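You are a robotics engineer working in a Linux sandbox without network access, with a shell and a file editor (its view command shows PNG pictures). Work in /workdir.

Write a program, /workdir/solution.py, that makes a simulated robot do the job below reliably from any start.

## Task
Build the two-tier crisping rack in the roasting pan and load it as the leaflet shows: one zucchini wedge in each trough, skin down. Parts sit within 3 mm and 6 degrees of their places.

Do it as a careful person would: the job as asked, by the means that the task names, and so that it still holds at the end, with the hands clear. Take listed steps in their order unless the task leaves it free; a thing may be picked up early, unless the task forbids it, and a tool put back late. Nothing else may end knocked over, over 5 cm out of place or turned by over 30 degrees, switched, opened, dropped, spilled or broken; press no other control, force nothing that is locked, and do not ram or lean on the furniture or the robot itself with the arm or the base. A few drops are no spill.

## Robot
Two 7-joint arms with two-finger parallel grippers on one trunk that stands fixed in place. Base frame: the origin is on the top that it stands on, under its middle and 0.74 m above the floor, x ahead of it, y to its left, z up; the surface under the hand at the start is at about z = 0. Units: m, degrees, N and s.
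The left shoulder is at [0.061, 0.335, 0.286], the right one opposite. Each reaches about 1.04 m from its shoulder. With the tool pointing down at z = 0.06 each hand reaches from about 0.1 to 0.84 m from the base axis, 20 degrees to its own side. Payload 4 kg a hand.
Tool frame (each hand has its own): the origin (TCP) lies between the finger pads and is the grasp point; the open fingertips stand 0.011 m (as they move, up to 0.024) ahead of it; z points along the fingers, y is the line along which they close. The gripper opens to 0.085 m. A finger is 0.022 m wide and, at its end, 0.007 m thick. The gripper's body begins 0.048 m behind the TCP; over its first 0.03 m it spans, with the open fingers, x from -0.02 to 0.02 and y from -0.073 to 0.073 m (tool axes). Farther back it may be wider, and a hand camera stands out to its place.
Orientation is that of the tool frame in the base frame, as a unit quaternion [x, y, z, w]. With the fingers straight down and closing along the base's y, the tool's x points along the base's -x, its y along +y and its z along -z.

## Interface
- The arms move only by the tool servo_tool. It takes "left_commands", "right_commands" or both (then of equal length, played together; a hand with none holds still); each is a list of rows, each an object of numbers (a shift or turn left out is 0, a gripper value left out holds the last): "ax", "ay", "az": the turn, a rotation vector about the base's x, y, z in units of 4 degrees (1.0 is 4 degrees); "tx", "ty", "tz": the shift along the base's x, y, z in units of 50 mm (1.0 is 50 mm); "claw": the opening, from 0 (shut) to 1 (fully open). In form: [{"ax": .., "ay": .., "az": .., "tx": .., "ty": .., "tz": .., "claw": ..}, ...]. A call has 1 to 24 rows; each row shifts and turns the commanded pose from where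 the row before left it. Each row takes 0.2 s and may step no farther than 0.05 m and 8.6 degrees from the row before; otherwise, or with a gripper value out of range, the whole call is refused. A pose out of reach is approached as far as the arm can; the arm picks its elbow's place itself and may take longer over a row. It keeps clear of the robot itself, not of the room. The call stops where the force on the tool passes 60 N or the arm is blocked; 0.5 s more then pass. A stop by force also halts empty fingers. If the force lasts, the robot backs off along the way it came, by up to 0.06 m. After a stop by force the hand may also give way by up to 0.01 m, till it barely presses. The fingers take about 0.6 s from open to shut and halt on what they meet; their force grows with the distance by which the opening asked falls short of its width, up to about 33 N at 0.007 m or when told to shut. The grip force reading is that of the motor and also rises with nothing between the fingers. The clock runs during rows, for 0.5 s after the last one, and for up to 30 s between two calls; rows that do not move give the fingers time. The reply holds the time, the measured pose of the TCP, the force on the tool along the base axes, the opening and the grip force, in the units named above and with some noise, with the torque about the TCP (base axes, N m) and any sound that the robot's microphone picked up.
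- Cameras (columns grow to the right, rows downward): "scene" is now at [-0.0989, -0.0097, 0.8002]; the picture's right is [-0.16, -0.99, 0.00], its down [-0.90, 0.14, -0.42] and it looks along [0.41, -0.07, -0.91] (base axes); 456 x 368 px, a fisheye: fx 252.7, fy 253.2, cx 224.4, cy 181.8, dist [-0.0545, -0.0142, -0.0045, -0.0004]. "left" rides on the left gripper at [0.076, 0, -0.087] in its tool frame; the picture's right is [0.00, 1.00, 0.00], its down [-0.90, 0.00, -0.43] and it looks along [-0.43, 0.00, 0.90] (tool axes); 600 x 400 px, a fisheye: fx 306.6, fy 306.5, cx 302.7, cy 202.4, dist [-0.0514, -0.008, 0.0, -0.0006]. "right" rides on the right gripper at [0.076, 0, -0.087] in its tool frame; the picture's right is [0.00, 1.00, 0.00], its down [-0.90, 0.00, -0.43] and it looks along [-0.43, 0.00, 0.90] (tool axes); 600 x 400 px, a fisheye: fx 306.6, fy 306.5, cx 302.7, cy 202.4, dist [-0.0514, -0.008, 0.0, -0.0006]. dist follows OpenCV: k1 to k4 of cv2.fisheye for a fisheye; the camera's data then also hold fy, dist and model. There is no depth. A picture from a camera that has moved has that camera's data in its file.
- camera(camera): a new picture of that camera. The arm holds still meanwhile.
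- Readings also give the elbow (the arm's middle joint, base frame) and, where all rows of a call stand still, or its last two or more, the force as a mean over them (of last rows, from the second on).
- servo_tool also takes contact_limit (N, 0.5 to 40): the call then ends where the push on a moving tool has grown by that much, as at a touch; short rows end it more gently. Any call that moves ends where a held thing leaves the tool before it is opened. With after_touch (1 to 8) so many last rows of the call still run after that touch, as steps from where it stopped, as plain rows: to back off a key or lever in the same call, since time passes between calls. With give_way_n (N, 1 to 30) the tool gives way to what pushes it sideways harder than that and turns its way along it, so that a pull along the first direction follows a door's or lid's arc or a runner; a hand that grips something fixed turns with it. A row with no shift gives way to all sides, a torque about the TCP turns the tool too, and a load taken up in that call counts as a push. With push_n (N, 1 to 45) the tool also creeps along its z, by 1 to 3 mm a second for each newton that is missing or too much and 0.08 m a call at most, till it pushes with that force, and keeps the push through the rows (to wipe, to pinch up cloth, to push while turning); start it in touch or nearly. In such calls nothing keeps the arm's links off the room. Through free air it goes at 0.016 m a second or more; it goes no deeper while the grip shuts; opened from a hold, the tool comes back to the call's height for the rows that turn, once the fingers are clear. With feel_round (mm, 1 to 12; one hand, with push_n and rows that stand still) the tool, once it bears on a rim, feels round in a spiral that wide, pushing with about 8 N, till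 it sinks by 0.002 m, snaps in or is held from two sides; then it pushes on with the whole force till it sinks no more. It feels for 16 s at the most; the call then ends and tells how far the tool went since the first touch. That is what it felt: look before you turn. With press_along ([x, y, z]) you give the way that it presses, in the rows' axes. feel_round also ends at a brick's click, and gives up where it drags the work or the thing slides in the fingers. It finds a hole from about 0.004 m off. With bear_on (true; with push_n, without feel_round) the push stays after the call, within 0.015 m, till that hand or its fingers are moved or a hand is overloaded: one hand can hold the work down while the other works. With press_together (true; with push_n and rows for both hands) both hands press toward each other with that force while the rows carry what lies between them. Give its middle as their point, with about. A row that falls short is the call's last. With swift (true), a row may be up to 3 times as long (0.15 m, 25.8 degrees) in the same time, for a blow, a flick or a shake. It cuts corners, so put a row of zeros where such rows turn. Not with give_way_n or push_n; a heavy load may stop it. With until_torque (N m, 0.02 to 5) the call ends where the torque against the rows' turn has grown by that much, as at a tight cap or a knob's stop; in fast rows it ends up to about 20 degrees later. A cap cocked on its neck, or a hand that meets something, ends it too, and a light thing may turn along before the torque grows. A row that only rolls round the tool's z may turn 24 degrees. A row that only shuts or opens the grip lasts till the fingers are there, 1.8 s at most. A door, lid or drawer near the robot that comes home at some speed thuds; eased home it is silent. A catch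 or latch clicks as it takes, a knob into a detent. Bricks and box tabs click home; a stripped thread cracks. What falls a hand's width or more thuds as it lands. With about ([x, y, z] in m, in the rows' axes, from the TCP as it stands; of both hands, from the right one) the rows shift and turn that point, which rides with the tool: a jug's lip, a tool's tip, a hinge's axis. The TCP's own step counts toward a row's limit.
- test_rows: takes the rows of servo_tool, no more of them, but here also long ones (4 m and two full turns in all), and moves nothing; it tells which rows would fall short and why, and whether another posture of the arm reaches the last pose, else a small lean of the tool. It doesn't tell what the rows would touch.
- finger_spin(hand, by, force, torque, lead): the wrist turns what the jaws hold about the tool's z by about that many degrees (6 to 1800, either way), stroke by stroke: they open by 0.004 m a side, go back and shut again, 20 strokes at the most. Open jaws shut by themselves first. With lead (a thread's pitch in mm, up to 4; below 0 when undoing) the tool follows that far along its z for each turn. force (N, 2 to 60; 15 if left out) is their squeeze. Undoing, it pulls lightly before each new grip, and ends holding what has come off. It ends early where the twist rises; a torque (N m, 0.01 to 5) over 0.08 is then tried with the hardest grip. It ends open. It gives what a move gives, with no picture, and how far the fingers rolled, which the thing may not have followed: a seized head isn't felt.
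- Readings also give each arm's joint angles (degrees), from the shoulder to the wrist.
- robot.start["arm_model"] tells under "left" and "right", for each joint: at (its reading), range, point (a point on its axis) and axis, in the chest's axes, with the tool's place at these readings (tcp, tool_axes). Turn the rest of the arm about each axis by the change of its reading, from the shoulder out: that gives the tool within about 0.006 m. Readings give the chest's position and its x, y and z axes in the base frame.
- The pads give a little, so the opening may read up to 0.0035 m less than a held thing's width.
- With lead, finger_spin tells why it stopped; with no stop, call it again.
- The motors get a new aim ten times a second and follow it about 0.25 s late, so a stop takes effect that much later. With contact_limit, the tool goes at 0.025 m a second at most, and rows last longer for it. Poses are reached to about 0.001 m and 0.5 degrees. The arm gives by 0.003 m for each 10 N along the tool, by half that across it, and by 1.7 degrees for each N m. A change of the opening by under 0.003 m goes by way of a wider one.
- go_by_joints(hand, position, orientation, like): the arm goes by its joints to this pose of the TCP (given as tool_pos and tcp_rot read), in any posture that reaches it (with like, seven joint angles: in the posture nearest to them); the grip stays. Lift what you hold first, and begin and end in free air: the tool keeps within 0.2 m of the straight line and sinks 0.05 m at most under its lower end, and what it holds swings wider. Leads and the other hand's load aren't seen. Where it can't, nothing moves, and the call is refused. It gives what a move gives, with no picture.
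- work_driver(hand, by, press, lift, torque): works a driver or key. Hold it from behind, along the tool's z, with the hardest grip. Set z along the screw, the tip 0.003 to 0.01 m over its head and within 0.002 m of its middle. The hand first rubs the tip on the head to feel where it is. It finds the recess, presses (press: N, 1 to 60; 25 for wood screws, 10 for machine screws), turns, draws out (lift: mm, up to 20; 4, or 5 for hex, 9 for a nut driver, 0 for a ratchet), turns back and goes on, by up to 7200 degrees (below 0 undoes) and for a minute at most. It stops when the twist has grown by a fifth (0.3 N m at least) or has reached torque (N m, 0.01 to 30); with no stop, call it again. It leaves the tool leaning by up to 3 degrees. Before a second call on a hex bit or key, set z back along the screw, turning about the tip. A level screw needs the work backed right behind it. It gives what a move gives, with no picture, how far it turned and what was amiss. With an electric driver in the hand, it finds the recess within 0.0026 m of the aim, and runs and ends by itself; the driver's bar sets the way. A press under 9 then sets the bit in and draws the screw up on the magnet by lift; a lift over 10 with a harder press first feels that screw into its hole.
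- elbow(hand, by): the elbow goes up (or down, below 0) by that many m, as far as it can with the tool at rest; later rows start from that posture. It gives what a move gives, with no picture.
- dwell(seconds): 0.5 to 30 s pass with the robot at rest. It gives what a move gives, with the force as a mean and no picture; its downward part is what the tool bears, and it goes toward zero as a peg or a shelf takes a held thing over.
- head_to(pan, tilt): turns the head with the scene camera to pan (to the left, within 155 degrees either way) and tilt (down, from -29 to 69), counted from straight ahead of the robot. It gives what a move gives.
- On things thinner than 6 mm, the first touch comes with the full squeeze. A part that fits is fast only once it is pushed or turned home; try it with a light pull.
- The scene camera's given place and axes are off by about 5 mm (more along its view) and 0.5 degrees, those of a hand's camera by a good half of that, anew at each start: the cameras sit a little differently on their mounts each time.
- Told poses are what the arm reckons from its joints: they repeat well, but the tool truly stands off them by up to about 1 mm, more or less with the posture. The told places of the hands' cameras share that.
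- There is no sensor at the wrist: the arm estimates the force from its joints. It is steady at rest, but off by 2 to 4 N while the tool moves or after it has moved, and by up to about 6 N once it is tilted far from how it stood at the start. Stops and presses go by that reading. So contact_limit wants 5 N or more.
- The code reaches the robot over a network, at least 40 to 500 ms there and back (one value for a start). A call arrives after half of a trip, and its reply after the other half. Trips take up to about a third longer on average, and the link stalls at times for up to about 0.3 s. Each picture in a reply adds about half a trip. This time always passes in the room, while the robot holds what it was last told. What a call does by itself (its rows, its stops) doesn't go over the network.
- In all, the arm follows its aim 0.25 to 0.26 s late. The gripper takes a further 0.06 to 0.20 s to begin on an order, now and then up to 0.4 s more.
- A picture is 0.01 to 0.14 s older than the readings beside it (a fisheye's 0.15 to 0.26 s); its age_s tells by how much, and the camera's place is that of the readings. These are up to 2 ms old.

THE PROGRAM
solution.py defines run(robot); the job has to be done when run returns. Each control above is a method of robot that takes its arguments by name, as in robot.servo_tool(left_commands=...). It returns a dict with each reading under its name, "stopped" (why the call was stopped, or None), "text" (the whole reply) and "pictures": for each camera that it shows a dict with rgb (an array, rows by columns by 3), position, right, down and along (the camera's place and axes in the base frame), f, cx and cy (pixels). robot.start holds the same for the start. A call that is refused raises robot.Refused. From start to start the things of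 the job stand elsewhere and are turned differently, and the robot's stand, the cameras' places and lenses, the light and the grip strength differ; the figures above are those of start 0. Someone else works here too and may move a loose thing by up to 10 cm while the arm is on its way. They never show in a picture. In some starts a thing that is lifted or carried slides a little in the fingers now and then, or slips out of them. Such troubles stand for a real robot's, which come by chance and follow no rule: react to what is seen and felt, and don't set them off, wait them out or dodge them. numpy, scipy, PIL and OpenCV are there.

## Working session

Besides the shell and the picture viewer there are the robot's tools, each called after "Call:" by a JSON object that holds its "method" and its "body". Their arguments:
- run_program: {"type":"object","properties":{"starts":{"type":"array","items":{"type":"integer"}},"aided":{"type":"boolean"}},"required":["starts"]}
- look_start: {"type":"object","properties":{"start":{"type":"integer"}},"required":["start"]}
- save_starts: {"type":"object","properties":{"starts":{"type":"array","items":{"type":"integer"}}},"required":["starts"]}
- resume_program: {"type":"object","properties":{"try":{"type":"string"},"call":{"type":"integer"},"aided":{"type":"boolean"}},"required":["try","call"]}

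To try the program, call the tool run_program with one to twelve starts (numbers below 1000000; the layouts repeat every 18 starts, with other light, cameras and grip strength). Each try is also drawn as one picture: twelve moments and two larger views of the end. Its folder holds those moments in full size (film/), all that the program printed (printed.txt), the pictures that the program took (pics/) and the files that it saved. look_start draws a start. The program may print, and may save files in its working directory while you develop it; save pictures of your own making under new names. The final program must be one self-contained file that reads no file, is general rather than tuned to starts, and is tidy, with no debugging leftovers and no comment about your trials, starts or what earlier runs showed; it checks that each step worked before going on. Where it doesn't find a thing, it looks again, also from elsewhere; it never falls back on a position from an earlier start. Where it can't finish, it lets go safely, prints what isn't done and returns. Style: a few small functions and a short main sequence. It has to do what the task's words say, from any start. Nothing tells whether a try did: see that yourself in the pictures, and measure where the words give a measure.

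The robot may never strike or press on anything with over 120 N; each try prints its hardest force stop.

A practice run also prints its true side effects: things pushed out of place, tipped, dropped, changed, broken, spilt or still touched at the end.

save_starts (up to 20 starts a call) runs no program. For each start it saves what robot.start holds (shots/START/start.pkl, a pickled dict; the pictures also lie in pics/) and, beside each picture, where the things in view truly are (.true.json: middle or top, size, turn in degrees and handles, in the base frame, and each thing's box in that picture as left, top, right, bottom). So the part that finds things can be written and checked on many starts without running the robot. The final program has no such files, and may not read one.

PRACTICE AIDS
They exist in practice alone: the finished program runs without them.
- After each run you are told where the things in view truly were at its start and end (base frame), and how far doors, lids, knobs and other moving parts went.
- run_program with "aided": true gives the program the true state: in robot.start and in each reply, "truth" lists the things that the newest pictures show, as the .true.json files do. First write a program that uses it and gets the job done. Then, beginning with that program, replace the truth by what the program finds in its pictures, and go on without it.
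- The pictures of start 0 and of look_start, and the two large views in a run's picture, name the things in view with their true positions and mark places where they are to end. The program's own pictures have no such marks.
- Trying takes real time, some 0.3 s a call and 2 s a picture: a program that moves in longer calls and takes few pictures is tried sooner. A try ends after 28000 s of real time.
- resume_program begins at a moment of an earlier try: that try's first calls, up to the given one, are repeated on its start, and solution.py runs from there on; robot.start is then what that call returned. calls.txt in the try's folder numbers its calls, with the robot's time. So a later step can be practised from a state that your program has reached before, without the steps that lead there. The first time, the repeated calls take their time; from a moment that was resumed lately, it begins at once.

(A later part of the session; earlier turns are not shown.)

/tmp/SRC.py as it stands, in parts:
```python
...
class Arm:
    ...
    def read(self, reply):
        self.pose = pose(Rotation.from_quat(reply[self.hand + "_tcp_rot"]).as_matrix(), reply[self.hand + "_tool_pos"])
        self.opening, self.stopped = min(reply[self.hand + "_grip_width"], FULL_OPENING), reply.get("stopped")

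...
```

Call:
{"method": "run_program", "body": {"starts": [10,11], "aided": true}}

```text
start 10: the program crashed; ended at 81 s after 54 calls; force stops 0; side effects: none; picture: runs/037_start10/film.png
truly, at the start (base frame, m): roasting pan middle [0.302, 0.285, 0.012], turned -90.0 degrees; trough tray middle [0.28, -0.05, 0.036], turned -90.0 degrees; zucchini wedge middle [0.184, 0.706, 0.025], turned -129.0 degrees; zucchini wedge middle [0.155, 0.585, 0.015], turned 159.0 degrees; zucchini wedge middle [0.257, 0.601, 0.028], turned 86.0 degrees; zucchini wedge middle [0.29, 0.514, 0.028], turned 71.0 degrees; trough tray middle [0.418, -0.05, 0.036], turned -90.0 degrees; zucchini wedge middle [0.419, 0.743, 0.015], turned -29.0 degrees; zucchini wedge middle [0.383, 0.599, 0.028], turned -94.0 degrees; zucchini wedge middle [0.446, 0.285, 0.015], turned 69.0 degrees; zucchini wedge middle [0.292, 0.752, 0.024], turned 178.0 degrees; rack post middle [0.095, -0.115, 0.037], turned -35.0 degrees; rack post middle [0.168, 0.132, 0.037], turned -171.0 degrees; rack post middle [0.103, -0.178, 0.037], turned -1.0 degrees; rack post middle [0.138, -0.176, 0.037], turned -155.0 degrees; orange t-shirt middle [0.281, 0.836, 0.032], its own corners (two of the hem, then the upper outer ends) [[0.359, 0.84, 0.001], [0.288, 0.832, 0.001], [0.232, 0.934, 0.001], [0.34, 0.757, 0.001]], the middle of its top edge [0.199, 0.86, 0.005], 20% lying open
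truly, at the end (base frame, m): roasting pan middle [0.302, 0.285, 0.012], turned -90.0 degrees; trough tray middle [0.28, -0.05, 0.036], turned -90.0 degrees; zucchini wedge middle [0.184, 0.706, 0.025], turned -129.0 degrees; zucchini wedge middle [0.155, 0.585, 0.015], turned 159.0 degrees; zucchini wedge middle [0.257, 0.601, 0.028], turned 86.0 degrees; zucchini wedge middle [0.29, 0.514, 0.028], turned 71.0 degrees; trough tray middle [0.418, -0.05, 0.036], turned -90.0 degrees; zucchini wedge middle [0.419, 0.743, 0.015], turned -29.0 degrees; zucchini wedge middle [0.383, 0.599, 0.028], turned -94.0 degrees; zucchini wedge middle [0.446, 0.285, 0.015], turned 69.0 degrees; zucchini wedge middle [0.292, 0.752, 0.024], turned 178.0 degrees; rack post middle [0.095, -0.115, 0.037], turned -35.0 degrees; rack post middle [0.168, 0.132, 0.037], turned -171.0 degrees; rack post middle [0.103, -0.178, 0.037], turned -1.0 degrees; rack post middle [0.138, -0.176, 0.037], turned -155.0 degrees; rack board middle [0.33, -0.05, 0.013], turned -90.0 degrees
Traceback (most recent call last):
  File "solution.py", line 1629, in run
    _f(_R)
    ~~^^^^
  File "solution.py", line 1536, in run
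    while max(setbacks.values(), default=0) < MOST_SETBACKS and not attempt(build, cell):
                                                                    ~~~~~~~^^^^^^^^^^^^^
  File "solution.py", line 1521, in attempt
    step(cell)
    ~~~~^^^^^^
  File "solution.py", line 1506, in build
    cell.survey()
    ~~~~~~~~~~~^^
  File "solution.py", line 1254, in survey
    self.identify(self.tour())
    ~~~~~~~~~~~~~^^^^^^^^^^^^^
  File "solution.py", line 1585, in w
    r = f(*a, **k); after(r, *a, **k); return r
                    ~~~~~^^^^^^^^^^^^
  File "solution.py", line 1605, in _ident
    note('found', ' '.join('%s%s%.2f' % (t.model.name[:2], 'L' if tilt_of(t.pose) > 35 else 'S%d_' % (100 * t.in_cloth) * (t.in_cloth > 0.2), t.share) for t in cell.things))
                  ~~~~~~~~^^^^^^^^^^^^^^^^^^^^^^^^^^^^^^^^^^^^^^^^^^^^^^^^^^^^^^^^^^^^^^^^^^^^^^^^^^^^^^^^^^^^^^^^^^^^^^^^^^^^^^^^^^^^^^^^^^^^^^^^^^^^^^^^^^^^^^^^^^^^^^^^^^
  File "solution.py", line 1605, in <genexpr>
    note('found', ' '.join('%s%s%.2f' % (t.model.name[:2], 'L' if tilt_of(t.pose) > 35 else 'S%d_' % (100 * t.in_cloth) * (t.in_cloth > 0.2), t.share) for t in cell.things))
                                                                                            ~~~~~~~~~~~~~~~~~~~~~~~~~~~~^~~~~~~~~~~~~~~~~~~~
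TypeError: can't multiply sequence by non-int of type 'numpy.bool'

start 11: the program crashed; ended at 97 s after 60 calls; force stops 0; side effects: none; picture: runs/037_start11/film.png
truly, at the start (base frame, m): roasting pan middle [0.321, 0.224, 0.012], turned -83.0 degrees; trough tray middle [0.28, -0.1, 0.036], turned -90.0 degrees; zucchini wedge middle [0.154, 0.561, 0.015], turned -179.0 degrees; zucchini wedge middle [0.25, 0.687, 0.023], turned -40.0 degrees; zucchini wedge middle [0.131, 0.441, 0.015], turned -179.0 degrees; zucchini wedge middle [0.482, 0.565, 0.015], turned -179.0 degrees; trough tray middle [0.418, -0.1, 0.036], turned -90.0 degrees; zucchini wedge middle [0.384, 0.605, 0.028], turned -89.0 degrees; zucchini wedge middle [0.383, 0.549, 0.028], turned -94.0 degrees; zucchini wedge middle [0.378, 0.5, 0.028], turned -87.0 degrees; zucchini wedge middle [0.229, 0.507, 0.028], turned -158.0 degrees; rack post middle [0.096, -0.209, 0.037], turned -124.0 degrees; rack post middle [0.099, 0.181, 0.037], turned 39.0 degrees; rack post middle [0.122, -0.075, 0.037], turned 104.0 degrees; rack post middle [0.139, 0.074, 0.037], turned 155.0 degrees; orange t-shirt middle [0.282, 0.786, 0.032], its own corners (two of the hem, then the upper outer ends) [[0.361, 0.79, 0.001], [0.289, 0.782, 0.001], [0.233, 0.884, 0.001], [0.335, 0.708, 0.001]], the middle of its top edge [0.198, 0.808, 0.005], 20% lying open
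truly, at the end (base frame, m): roasting pan middle [0.321, 0.224, 0.012], turned -83.0 degrees; trough tray middle [0.28, -0.1, 0.036], turned -90.0 degrees; zucchini wedge middle [0.154, 0.561, 0.015], turned -179.0 degrees; zucchini wedge middle [0.25, 0.687, 0.023], turned -40.0 degrees; zucchini wedge middle [0.131, 0.441, 0.015], turned -179.0 degrees; zucchini wedge middle [0.482, 0.565, 0.015], turned -179.0 degrees; trough tray middle [0.418, -0.1, 0.036], turned -90.0 degrees; zucchini wedge middle [0.384, 0.605, 0.028], turned -89.0 degrees; zucchini wedge middle [0.383, 0.549, 0.028], turned -94.0 degrees; zucchini wedge middle [0.378, 0.5, 0.028], turned -87.0 degrees; zucchini wedge middle [0.229, 0.507, 0.028], turned -158.0 degrees; rack post middle [0.096, -0.209, 0.037], turned -124.0 degrees; rack post middle [0.099, 0.181, 0.037], turned 39.0 degrees; rack post middle [0.122, -0.075, 0.037], turned 104.0 degrees; rack post middle [0.139, 0.074, 0.037], turned 155.0 degrees; rack board middle [0.33, -0.1, 0.013], turned -90.0 degrees
Traceback (most recent call last):
  File "solution.py", line 1629, in run
    _f(_R)
    ~~^^^^
  File "solution.py", line 1536, in run
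    while max(setbacks.values(), default=0) < MOST_SETBACKS and not attempt(build, cell):
                                                                    ~~~~~~~^^^^^^^^^^^^^
  File "solution.py", line 1521, in attempt
    step(cell)
    ~~~~^^^^^^
  File "solution.py", line 1506, in build
    cell.survey()
    ~~~~~~~~~~~^^
  File "solution.py", line 1254, in survey
    self.identify(self.tour())
    ~~~~~~~~~~~~~^^^^^^^^^^^^^
  File "solution.py", line 1585, in w
    r = f(*a, **k); after(r, *a, **k); return r
                    ~~~~~^^^^^^^^^^^^
  File "solution.py", line 1605, in _ident
    note('found', ' '.join('%s%s%.2f' % (t.model.name[:2], 'L' if tilt_of(t.pose) > 35 else 'S%d_' % (100 * t.in_cloth) * (t.in_cloth > 0.2), t.share) for t in cell.things))
                  ~~~~~~~~^^^^^^^^^^^^^^^^^^^^^^^^^^^^^^^^^^^^^^^^^^^^^^^^^^^^^^^^^^^^^^^^^^^^^^^^^^^^^^^^^^^^^^^^^^^^^^^^^^^^^^^^^^^^^^^^^^^^^^^^^^^^^^^^^^^^^^^^^^^^^^^^^^
  File "solution.py", line 1605, in <genexpr>
    note('found', ' '.join('%s%s%.2f' % (t.model.name[:2], 'L' if tilt_of(t.pose) > 35 else 'S%d_' % (100 * t.in_cloth) * (t.in_cloth > 0.2), t.share) for t in cell.things))
                                                                                            ~~~~~~~~~~~~~~~~~~~~~~~~~~~~^~~~~~~~~~~~~~~~~~~~
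TypeError: can't multiply sequence by non-int of type 'numpy.bool'
```

```bash
cd /workdir && python3 rs.py 037
```

```text
Traceback (most recent call last):
  File "/workdir/rs.py", line 27, in <module>
    print('==',d.split('/')[-1],'L%d'%(st%18),N[-1][:60],'|',open(d+'/printed.txt').read().strip().splitlines()[-1:][0][:60],'|',judge(seen) if seen else '')
                                              ~^^^^
IndexError: list index out of range
```

```bash
cd /workdir && cat mk.sh && cat dbg_tail.py && wc -l src/*.py
```

```text
#!/bin/bash
cd /workdir; cat src/[a-z]_*.py > solution.py; [ "$1" = final ] || cat dbg_tail.py $1 >> solution.py; python3 -c "import ast;ast.parse(open('solution.py').read())" && wc -l solution.py


# ======== development only
import pickle as _pk, time as _tm, traceback as _tb
_R = None
_N = open('notes.txt', 'w')
def note(*a):
    print('%3d %5.0f' % (_R._n, _R.t), *a, file=_N, flush=True)
class Logged:
    def __init__(s, r):
        s._r = r; s.start = r.start; s.Refused = r.Refused; s._f = open('log.pkl', 'wb'); s._n = 0; s.t = 0; s.truth = []; s._dump('start', {}, r.start)
    def _dump(s, n, kw, o):
        if isinstance(o, dict):
            s.t = o.get('t', s.t)
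            if n == 'camera': s.truth = o.get('truth', [])
            o = dict(o); o['pictures'] = {c: {**p, 'rgb': cv2.imencode('.png', p['rgb'])[1]} for c, p in o.get('pictures', {}).items()}
        _pk.dump((n, kw, o), s._f); s._f.flush()
    def __getattr__(s, n):
        def f(**kw):
            s._n += 1
            try: o = getattr(s._r, n)(**kw)
            except s.Refused as e:
                s._dump(n, kw, str(e)); note('REFUSED', n, str(e)[:90]); raise
            s._dump(n, kw, o); s.latest = o
            if o.get('stopped') and 'contact_limit' not in kw: note('STOP', n, o['stopped'])
            for h in SIDE:
                if h + '_elbow' in o and n in ('servo_tool', 'go_by_joints') and (h + '_commands' in kw or kw.get('hand') == h):
                    T = pose(Rotation.from_quat(o[h + '_tcp_rot']).as_matrix(), o[h + '_tool_pos'])
                    d = np.linalg.norm(arm_at(h, solve_arm(h, T))[1][7, :3] - o[h + '_elbow'])
                    if d > 0.08 and abs(d - s.__dict__.get('_d', 0)) > 0.04: note('elbow off %.2f' % d, h, n, o[h + '_elbow']); s._d = d
            return o
        return f
_TN = {'tray': ('trough tray', 0.024), 'post': ('rack post', 0), 'wedge': ('zucchini wedge', 0.0145), 'roasting pan': ('roasting pan', 0.012)}
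def _vs(thing):
    if thing.model.name not in _TN: return ''
    name, c = _TN[thing.model.name]; p = apply(thing.pose, Z * c)
    ts = [t for t in _R.truth if t['name'] == name]
    if not ts: return ''
    t = min(ts, key=lambda t: np.linalg.norm(p - t['centre']))
    return 'err %s tilt %.0f/%s' % (((p - t['centre']) * 1000).round(1).tolist(), tilt_of(thing.pose), t['tilt'])
def _wrap(owner, name, after):
    g = globals() if owner is None else None
    f = g[name] if g else getattr(owner, name)
    def w(*a, **k):
        r = f(*a, **k); after(r, *a, **k); return r
    if g: g[name] = w
    else: setattr(owner, name, w)
_U = open('fits.pkl', 'wb')
def _update(cell, thing, views, freedom=None, last=1, _f=Cell.update):
    before = thing.pose; r = _f(cell, thing, views, freedom, last)
    d = inv(before) @ thing.pose
    note('  fit', thing.model.name, 'held' if thing.base in cell.arms else '', len(views), '%.2f' % thing.share, 'OK' if r else 'NO', (d[:3, 3] * 1000).round(1).tolist(), rotation_between(np.eye(4), d).round(1).tolist(), _vs(thing))
    _pk.dump(dict(n=_R._n, name=thing.model.name, before=before, after=thing.pose, share=thing.share, ok=r, held=thing.base in cell.arms, freedom=freedom, views=[(v.n, v.camera, v.gain, v.tool, v.opening) for v in views],
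                  things=[(t.model.name, t.pose, bool(t.base)) for t in cell.things]), _U); _U.flush()
    return r
Cell.update = _update
def _snap(arm, _f=Arm.snap):
    p, T, w = _f(arm); p['n'] = _R._n; return p, T, w
Arm.snap = _snap
def _view(r, arm, picture, tool, opening): r.n, r.gain, r.tool, r.opening = picture['n'], arm.gain, tool, opening
_wrap(Arm, 'view', _view)
_wrap(Arm, 'lower', lambda r, arm, T, b: note('  lower gap %.1f' % (r * 1000), 'touch' if arm.stopped else '', 'xy', ((arm.pose - T)[:2, 3] * 1000).round(1).tolist(), _R.latest[arm.hand + '_contact_force']))
_wrap(Arm, 'grip', lambda r, arm, w: w < 0.034 and note('  grip %.3f -> %.4f' % (w, arm.opening), _R.latest[arm.hand + '_grasp_force']))
def _ident(r, cell, views, *a):
    note('found', ' '.join('%s%s%.2f' % (t.model.name[:2], 'L' if tilt_of(t.pose) > 35 else 'S%d_' % (100 * t.in_cloth) * (t.in_cloth > 0.2), t.share) for t in cell.things))
    _pk.dump(dict(n=_R._n, name='survey', views=[(v.n, v.camera, v.gain, v.tool, v.opening) for v in views], edges=(cell.right_edge, cell.left_edge), things=[(t.model.name, t.pose, bool(t.base)) for t in cell.things]), _U); _U.flush()
_wrap(Cell, 'identify', _ident)
def _pick(cell, move, _f=pick_up):
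    T = move.turned @ move.grasp
    note('PICK', move.part.model.name, move.arm.hand, 'cost %.1f' % move.cost, move.part.pose[:3, 3].round(3).tolist(), 'yaw %.0f lean %.0f off %.0f' % (yaw_of(T), tilt_of(move.grasp), apply(move.grasp, Z * 0.023)[0] * 1000), '->', move.seat.name, move.seat.offset[:2, 3].tolist()); return _f(cell, move)
pick_up = _pick
def _push(cell, s, _f=push):
    note('SHOVE', s.part.model.name, s.arm.hand, 'seated' if s.part.base else 'loose', 'open %.3f' % s.grip.opening, s.part.pose[:3, 3].round(3).tolist(), (s.way[:3, 3] * 1000).round(1).tolist(), round(yaw_of(s.way))); return _f(cell, s)
push = _push
def _draw(cell, d, _f=draw_out):
    note('DRAW', d.arm.hand, 'cost %.1f' % d.cost, d.part.pose[:3, 3].round(3).tolist(), 'yaw %.0f lean %.0f helper %.0f' % (yaw_of(d.part.pose), tilt_of(d.grasp), tilt_of(d.pin))); return _f(cell, d)
ACTIONS[Shove], ACTIONS[Draw] = _push, _draw
def _seated(cell, seat, views, _f=check_seated):
    _f(cell, seat, views)
    note('SEATED' if len(views) == 1 else ' insp', seat.name, 'misfit %.2f' % seat.misfit(), (seat.error()[:3, 3] * 1000).round(1).tolist(), rotation_between(np.eye(4), seat.error()).round(1).tolist())
check_seated = _seated
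def _back(*a, _f=put_back): note('PUTBACK'); return _f(*a)
put_back = _back
def _init(s, m): note('TROUBLE', m); Exception.__init__(s, m)
Trouble.__init__ = _init
def run(robot, _f=run):
    global _R
    _R = Logged(robot)
    _f(_R)
    note('END')
  190 src/a_geom.py
  140 src/b_view.py
  139 src/c_models.py
   66 src/d_find.py
  142 src/e_scene.py
  125 src/f_arm.py
  264 src/g_plan.py
  191 src/h_cell.py
  283 src/i_job.py
 1540 total
```

```bash
cd /workdir && python3 - <<'E'
s=open('dbg_tail.py').read()
s=s.replace("* (t.in_cloth > 0.2)","* int(t.in_cloth > 0.2)")
open('dbg_tail.py','w').write(s)
E
./mk.sh && cat src/a_geom.py src/b_view.py
```

```text
1630 solution.py
"""Builds the two-tier crisping rack in the roasting pan and loads it with zucchini wedges."""
from collections import Counter, namedtuple
from contextlib import contextmanager
from copy import copy
from functools import lru_cache, partial
from itertools import islice, permutations, product

import cv2
import numpy as np
from scipy.spatial.distance import cdist
from scipy.spatial.transform import Rotation

# ---------------------------------------------------------------- poses (4 x 4, m, degrees)

X, Y, Z = np.eye(3)
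SIGNS = (-1, 1)


def turn(vector):
    return cv2.Rodrigues(np.asarray(vector, float))[0]


def rot(axis, degrees):
    return turn(axis * np.radians(degrees))


def pose(R=np.eye(3), p=(0, 0, 0)):
    T = np.eye(4)
    T[:3, :3], T[:3, 3] = R, p
    return T


def shift(x=0, y=0, z=0):
    return pose(p=(x, y, z))


def upright(p, yaw):
    return pose(rot(Z, yaw), p)


def apply(T, points):
    return np.asarray(points, float) @ T[:3, :3].T + T[:3, 3]


def inv(T):
    return np.linalg.inv(T)


def yaw_of(T):
    return np.degrees(np.arctan2(T[1, 0], T[0, 0]))


def tilt_of(T):
    """The angle between a frame's z axis and the vertical line."""
    return np.degrees(np.arccos(min(abs(T[2, 2]), 1)))


def rotation_between(A, B):
    return np.degrees(Rotation.from_matrix(B[:3, :3] @ A[:3, :3].T).as_rotvec())


def angle_between(A, B):
    return np.degrees(np.arccos(np.clip(((A[:3, :3] * B[:3, :3]).sum() - 1) / 2, -1, 1)))


def between(A, B, share):
    return pose(turn(np.radians(rotation_between(A, B)) * share) @ A[:3, :3], A[:3, 3] + (B - A)[:3, 3] * share)


def at_height(T, z):
    return shift(z=z - T[2, 3]) @ T


def apart(A, B):
    return np.linalg.norm(A[:2, 3] - B[:2, 3])


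def unit(v):
    return v / (np.linalg.norm(v, axis=-1, keepdims=True) + 1e-12)


def chain(a, b, radius, count):
    """Balls (x, y, z, radius) in a row from a to b."""
    return np.c_[np.linspace(a, b, count), np.full(count, radius)]


def moved(T, balls):
    return np.c_[apply(T, balls[:, :3]), balls[:, 3]]


def lowest(balls):
    return (balls[:, 2] - balls[:, 3]).min()


def clearance(balls, others, rise=0.0):
    """The least gap between two sets of balls while the first is raised by up to rise."""
    others = others[((others[:, :2] > balls[:, :2].min(0) - 0.12) & (others[:, :2] < balls[:, :2].max(0) + 0.12)).all(1)]
    above = np.maximum(abs(balls[:, 2, None] + rise / 2 - others[:, 2]) - rise / 2, 0)
    gaps = np.sqrt(cdist(balls[:, :2], others[:, :2], "sqeuclidean") + above ** 2) - balls[:, 3, None] - others[:, 3]
    return gaps.min(initial=0.1)


# ---------------------------------------------------------------- the robot's body

SIDE = {"left": 1, "right": -1}
UPPER_ARM, FOREARM, WRIST_TO_TCP = 0.4208, 0.3143, 0.3095
FULL_OPENING = 0.085
HAND_CAMERA = np.array([0.076, 0, -0.087])
MAST = np.r_[chain((0, 0, 0), (0, 0, 0.11), 0.047, 6), chain((0, 0, 0.14), (-0.1, 0, 0.8), 0.04, 20)]


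def shoulder(hand):
    return np.array([0.06, 0.33 * SIDE[hand], 0.286])


def arm_base(hand):
    return np.r_[chain(shoulder(hand) * [1, 1, 0], shoulder(hand), 0.05, 12), [(*shoulder(hand), 0.07)]]


def solve_arm(hand, tool):
    """Swing, lift, bend and three wrist angles of the elbow-up posture."""
    d = tool[:3, 3] - WRIST_TO_TCP * tool[:3, 2] - shoulder(hand)
    bend = np.arccos(np.clip((d @ d - UPPER_ARM ** 2 - FOREARM ** 2) / (2 * UPPER_ARM * FOREARM), -1, 1))
    lift = np.arctan2(np.hypot(*d[:2]), d[2]) - np.arctan2(FOREARM * np.sin(bend), UPPER_ARM + FOREARM * np.cos(bend))
    swing = np.arctan2(d[1], d[0])
    M = (turn(Z * swing) @ turn(Y * (lift + bend))).T @ tool[:3, :3] * [-1, -1, 1]
    wrist = np.arctan2(M[1, 2], M[0, 2]), np.arccos(np.clip(M[2, 2], -1, 1)), np.arctan2(M[2, 1], -M[2, 0])
    return np.degrees([swing, lift, bend, *wrist])


def arm_at(hand, q):
    """The tool's pose and balls along both links for these angles."""
    upper = rot(Z, q[0]) @ rot(Y, q[1])
    fore = upper @ rot(Y, q[2])
    R = fore @ rot(Z, q[3]) @ rot(Y, q[4]) @ rot(Z, q[5] + 180)
    elbow = shoulder(hand) + UPPER_ARM * upper[:, 2]
    wrist = elbow + FOREARM * fore[:, 2]
    links = np.r_[chain(shoulder(hand), elbow, 0.058, 9)[1:], chain(elbow, wrist, 0.05, 8)]
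    return pose(R, wrist + WRIST_TO_TCP * R[:, 2]), links


def joint_margin(q):
    return np.minimum(q - (-120, -45, 14, -110, 12, -162), (120, 105, 143, 110, 112, 162) - q).min()


def pointing_down(p, yaw, lean=0):
    """A tool pose; at yaw 0 the camera is on the far side, and a lean above 0 lowers it."""
    return pose(rot(Z, yaw) @ rot(Y, lean) @ np.diag([1.0, -1, -1]), p)


def fingertip(opening):
    """How far the fingertips stand ahead of the TCP."""
    return np.sqrt(0.0575 ** 2 - (opening / 2 - 0.0057) ** 2) - 0.033


@lru_cache
def finger_balls(opening):
    y, z = opening / 2, fingertip(opening)
    return np.vstack([chain((-0.0075, s * (y + 0.0035), z - 0.0035), (0.0075, s * (y + 0.0035), z - 0.0035), 0.0035, 4)
                      for s in SIGNS] +
                     [chain((x, s * (y + 0.0065), z - 0.0125), (x, s * (y + 0.0065), z - 0.035), 0.0068, 4)
                      for s in SIGNS for x in (-0.0055, 0.0055)])


@lru_cache
def hand_balls(opening):
    """The linkage, the gripper's body, the camera and the wrist, in the tool frame."""
    y, z = opening / 2, fingertip(opening)
    balls = [chain((0, 0, -0.085), (0, 0, -0.28), 0.044, 8), chain((-0.04, 0, -0.085), (-0.04, 0, -0.11), 0.02, 2),
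             chain((0.04, 0, -0.112), (0.08, 0, -0.098), 0.02, 3), chain((0.055, -0.035, -0.16), (0.055, 0.035, -0.16), 0.022, 4)]
    for s, x in product(SIGNS, (-0.009, 0.009)):
        balls += [chain((x, s * (y + 0.025), z - 0.051), (x, s * 0.062, z - 0.095), 0.008, 6),
                  chain((x * 1.3, s * (y + 0.008), z - 0.044), (x * 1.3, s * 0.0132, -0.077), 0.008, 6)]
    return np.vstack(balls)


def body_balls(hand, tool, opening=FULL_OPENING):
    return np.r_[moved(tool, hand_balls(opening)), arm_at(hand, solve_arm(hand, tool))[1]]


def overhead(hand, T, z):
    """The pose at this height, moved aside as far as the arm's reach and the other arm's column need."""
    column = chain(shoulder(hand) * [1, -1, 0], shoulder(hand) * [1, -1, 2.5], 0.06, 24)
    for x in np.arange(0, 0.15, 0.01):
        raised = shift(x) @ at_height(T, z)
        d = apply(raised, -WRIST_TO_TCP * Z) - shoulder(hand)
        raised = shift(*unit(d[:2]) * min(np.sqrt(0.725 ** 2 - d[2] ** 2) - np.hypot(*d[:2]), 0)) @ raised
        if clearance(body_balls(hand, raised), column) > 0.02:
            break
    return raised
# ---------------------------------------------------------------- pictures and model fitting

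CLOTH_RED, WEDGE_GREEN, MAT_BLUE = 16, 20, 10


def camera_pose(picture):
    axes = np.array([picture[k] for k in ("right", "down", "along")]).T
    return pose(Rotation.from_matrix(axes).as_matrix(), picture["position"])


class View:
    """One fisheye picture with its camera's pose, its colour channels and a mask of the usable pixels."""

    def __init__(self, picture, camera, gain=1.0):
        self.camera = camera
        self.focal, self.centre = np.array([picture["f"], picture["fy"]]), np.array([picture["cx"], picture["cy"]])
        self.lens = np.r_[np.array(picture["dist"])[::-1], 1]
        self.colour = cv2.GaussianBlur(np.float32(picture["rgb"] * gain), (0, 0), 0.7)
        r, g, b = cv2.split(self.colour)
        self.grey = (r + g + b) / 3
        self.green = 2 * g - r - b
        self.red = 100 * (r - g) / (r + g + 10)
        self.cold = b - r
        self.blue = 100 * (b - r) / (b + r + 10)
        self.tint = np.minimum(abs(self.blue), 25)
        height, width = g.shape
        self.clear = np.zeros(g.shape, np.float32)
        cv2.circle(self.clear, (width // 2, height // 2), int(0.49 * width), 1, -1)
        self.clear[:3] = self.clear[-3:] = 0

    def hide(self, balls):
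        local = apply(inv(self.camera), balls[:, :3])
        distance = np.linalg.norm(local, axis=1)
        ahead = (local[:, 2] > 0.2 * distance) & (distance > 2 * balls[:, 3])
        for (u, v), radius in zip(self.project(balls[ahead, :3]), self.focal[0] * (balls[:, 3] / distance)[ahead]):
            cv2.circle(self.clear, (int(u), int(v)), int(radius) + 5, 0, -1)

    def without(self, things):
        """The same view with these things masked."""
        view = copy(self)
        view.clear = self.clear.copy()
        for thing in things:
            balls = thing.balls()
            outline = self.project(balls[:, None, :3] + balls[:, None, 3:] * np.r_[np.eye(3), -np.eye(3)])
            cv2.fillConvexPoly(view.clear, cv2.convexHull(np.int32(outline.reshape(-1, 2))), 0)
        return view

    def without_cloth(self):
        view = copy(self)
        view.clear = self.clear * (cv2.erode(self.red, np.ones((7, 7), np.uint8)) < CLOTH_RED)
        return view

    def project(self, points):
        local = (points - self.camera[:3, 3]) @ self.camera[:3, :3]
        off = np.hypot(local[..., 0], local[..., 1]) + 1e-12
        angle = np.minimum(np.arctan2(off, local[..., 2]), 1.4)
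        return local[..., :2] * (angle * np.polyval(self.lens, angle ** 2) / off)[..., None] * self.focal + self.centre


def sample(image, uv):
    return cv2.remap(image, uv.astype(np.float32), None, cv2.INTER_LINEAR)


def coverage(views, points, channel, least):
    """For each point, the share of the views that show this much of a colour there."""
    pixels = [view.project(points)[None] for view in views]
    seen = np.vstack([sample(view.clear, uv) > 0.99 for view, uv in zip(views, pixels)])
    shown = np.vstack([sample(getattr(view, channel), uv) > least for view, uv in zip(views, pixels)])
    return (seen & shown).sum(0) / np.maximum(seen.sum(0), 1)


def line(a, b, outward, count):
    """Edge points as rows of place, tangent and outward direction."""
    a, b = np.array(a, float), np.array(b, float)
    places = a + np.outer((np.arange(count) + 0.5) / count, b - a)
    return np.c_[places, np.tile(np.r_[unit(b - a), outward], (count, 1))]


def ring(centre, radius, count, start=0, end=360):
    a = np.radians(start + (end - start) * (np.arange(count) + 0.5) / count)
    outward = np.c_[np.cos(a), np.sin(a), 0 * a]
    return np.c_[centre + radius * outward, np.cross(Z, outward), outward]


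def find_edges(view, model, T, reach):
    """Looks across each model edge, reach pixels either way, for the picture's edge."""
    edges = model.edges(apply(inv(T), view.camera[:3, 3]))
    uv = view.project(apply(T, edges[:, :3]))
    seen = sample(view.clear, uv[None])[0] > 0.99
    if seen.sum() < 4:
        return None
    edges, uv = edges[seen], uv[seen]
    along, outward = (view.project(apply(T, edges[:, :3] + 1e-4 * edges[:, k:k + 3])) - uv for k in (3, 6))
    along = unit(along)
    normal = along[:, ::-1] * [1, -1]
    normal *= np.where((normal * outward).sum(1) < 0, -1, 1)[:, None]
    steps = np.arange(-reach - 1, reach + 1.1, 0.5)
    grid = uv[:, None] + steps[:, None] * normal[:, None]
    profile = sum(sample(getattr(view, model.channel), grid + k * along[:, None]) for k in (-1.2, 0, 1.2)) / 3
    slope = profile[:, 2:] - profile[:, :-2]
    strength = np.linalg.norm(slope, axis=2) if slope.ndim == 3 else model.sign * slope
    before, here, after = strength[:, :-2], strength[:, 1:-1], strength[:, 2:]
    merit = np.sqrt(np.maximum(here, 0)) * (here >= before) * (here > after) * np.exp(-0.5 * (steps[2:-2] / reach) ** 2)
    best = np.arange(len(uv)), merit.argmax(1)
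    offset = steps[2:-2][best[1]] + 0.25 * (before - after)[best] / np.minimum((before - 2 * here + after)[best], -1e-6)
    weight = np.clip(here[best] / model.contrast - 0.5, 0, 1) * (merit[best] > 0)
    return edges[:, :3], normal, np.where(weight > 0, offset, 0), weight


def nudge(step):
    return pose(turn(step[3:]), step[:3])


def fit(views, model, T, freedom, reaches=(12, 8, 5, 3, 2, 2)):
    """Refines a pose by the edges in these views; returns it with the share of edges that agree.

    freedom: how far the first guess may be off, along (m) and about (degrees) the model's own axes."""
    scale = np.r_[freedom[:3], np.radians(freedom[3:])]
    total, share = np.zeros(6), 0.0
    for reach in reaches:
        rows = []
        for view in views:
            found = find_edges(view, model, T, reach)
            if found is not None:
                points, normal, offset, weight = found
                across = [(view.project(apply(T @ nudge(step), points)) * normal).sum(1) for step in 1e-5 * np.eye(7, 6)]
                rows.append(np.c_[(np.array(across[:6]) - across[6]).T * scale / 1e-5, offset, weight])
        if sum(map(len, rows)) < 12:
            return T, 0.0
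        J, offset, weight = np.split(np.vstack(rows), (6, 7), axis=1)
        step = np.zeros((6, 1))
        for width in (1, 0.5, 0.3, 0.25):
            w = 0.5 * weight / (1 + ((offset - J @ step) / (width * reach)) ** 2) ** 2
            step = np.linalg.solve(J.T @ (w * J) + np.eye(6), J.T @ (w * offset) - total[:, None])
        total += step[:, 0]
        T = T @ nudge(step[:, 0] * scale)
        share = float(np.mean(weight * (abs(offset - J @ step) < 1)))
    return T, share
```

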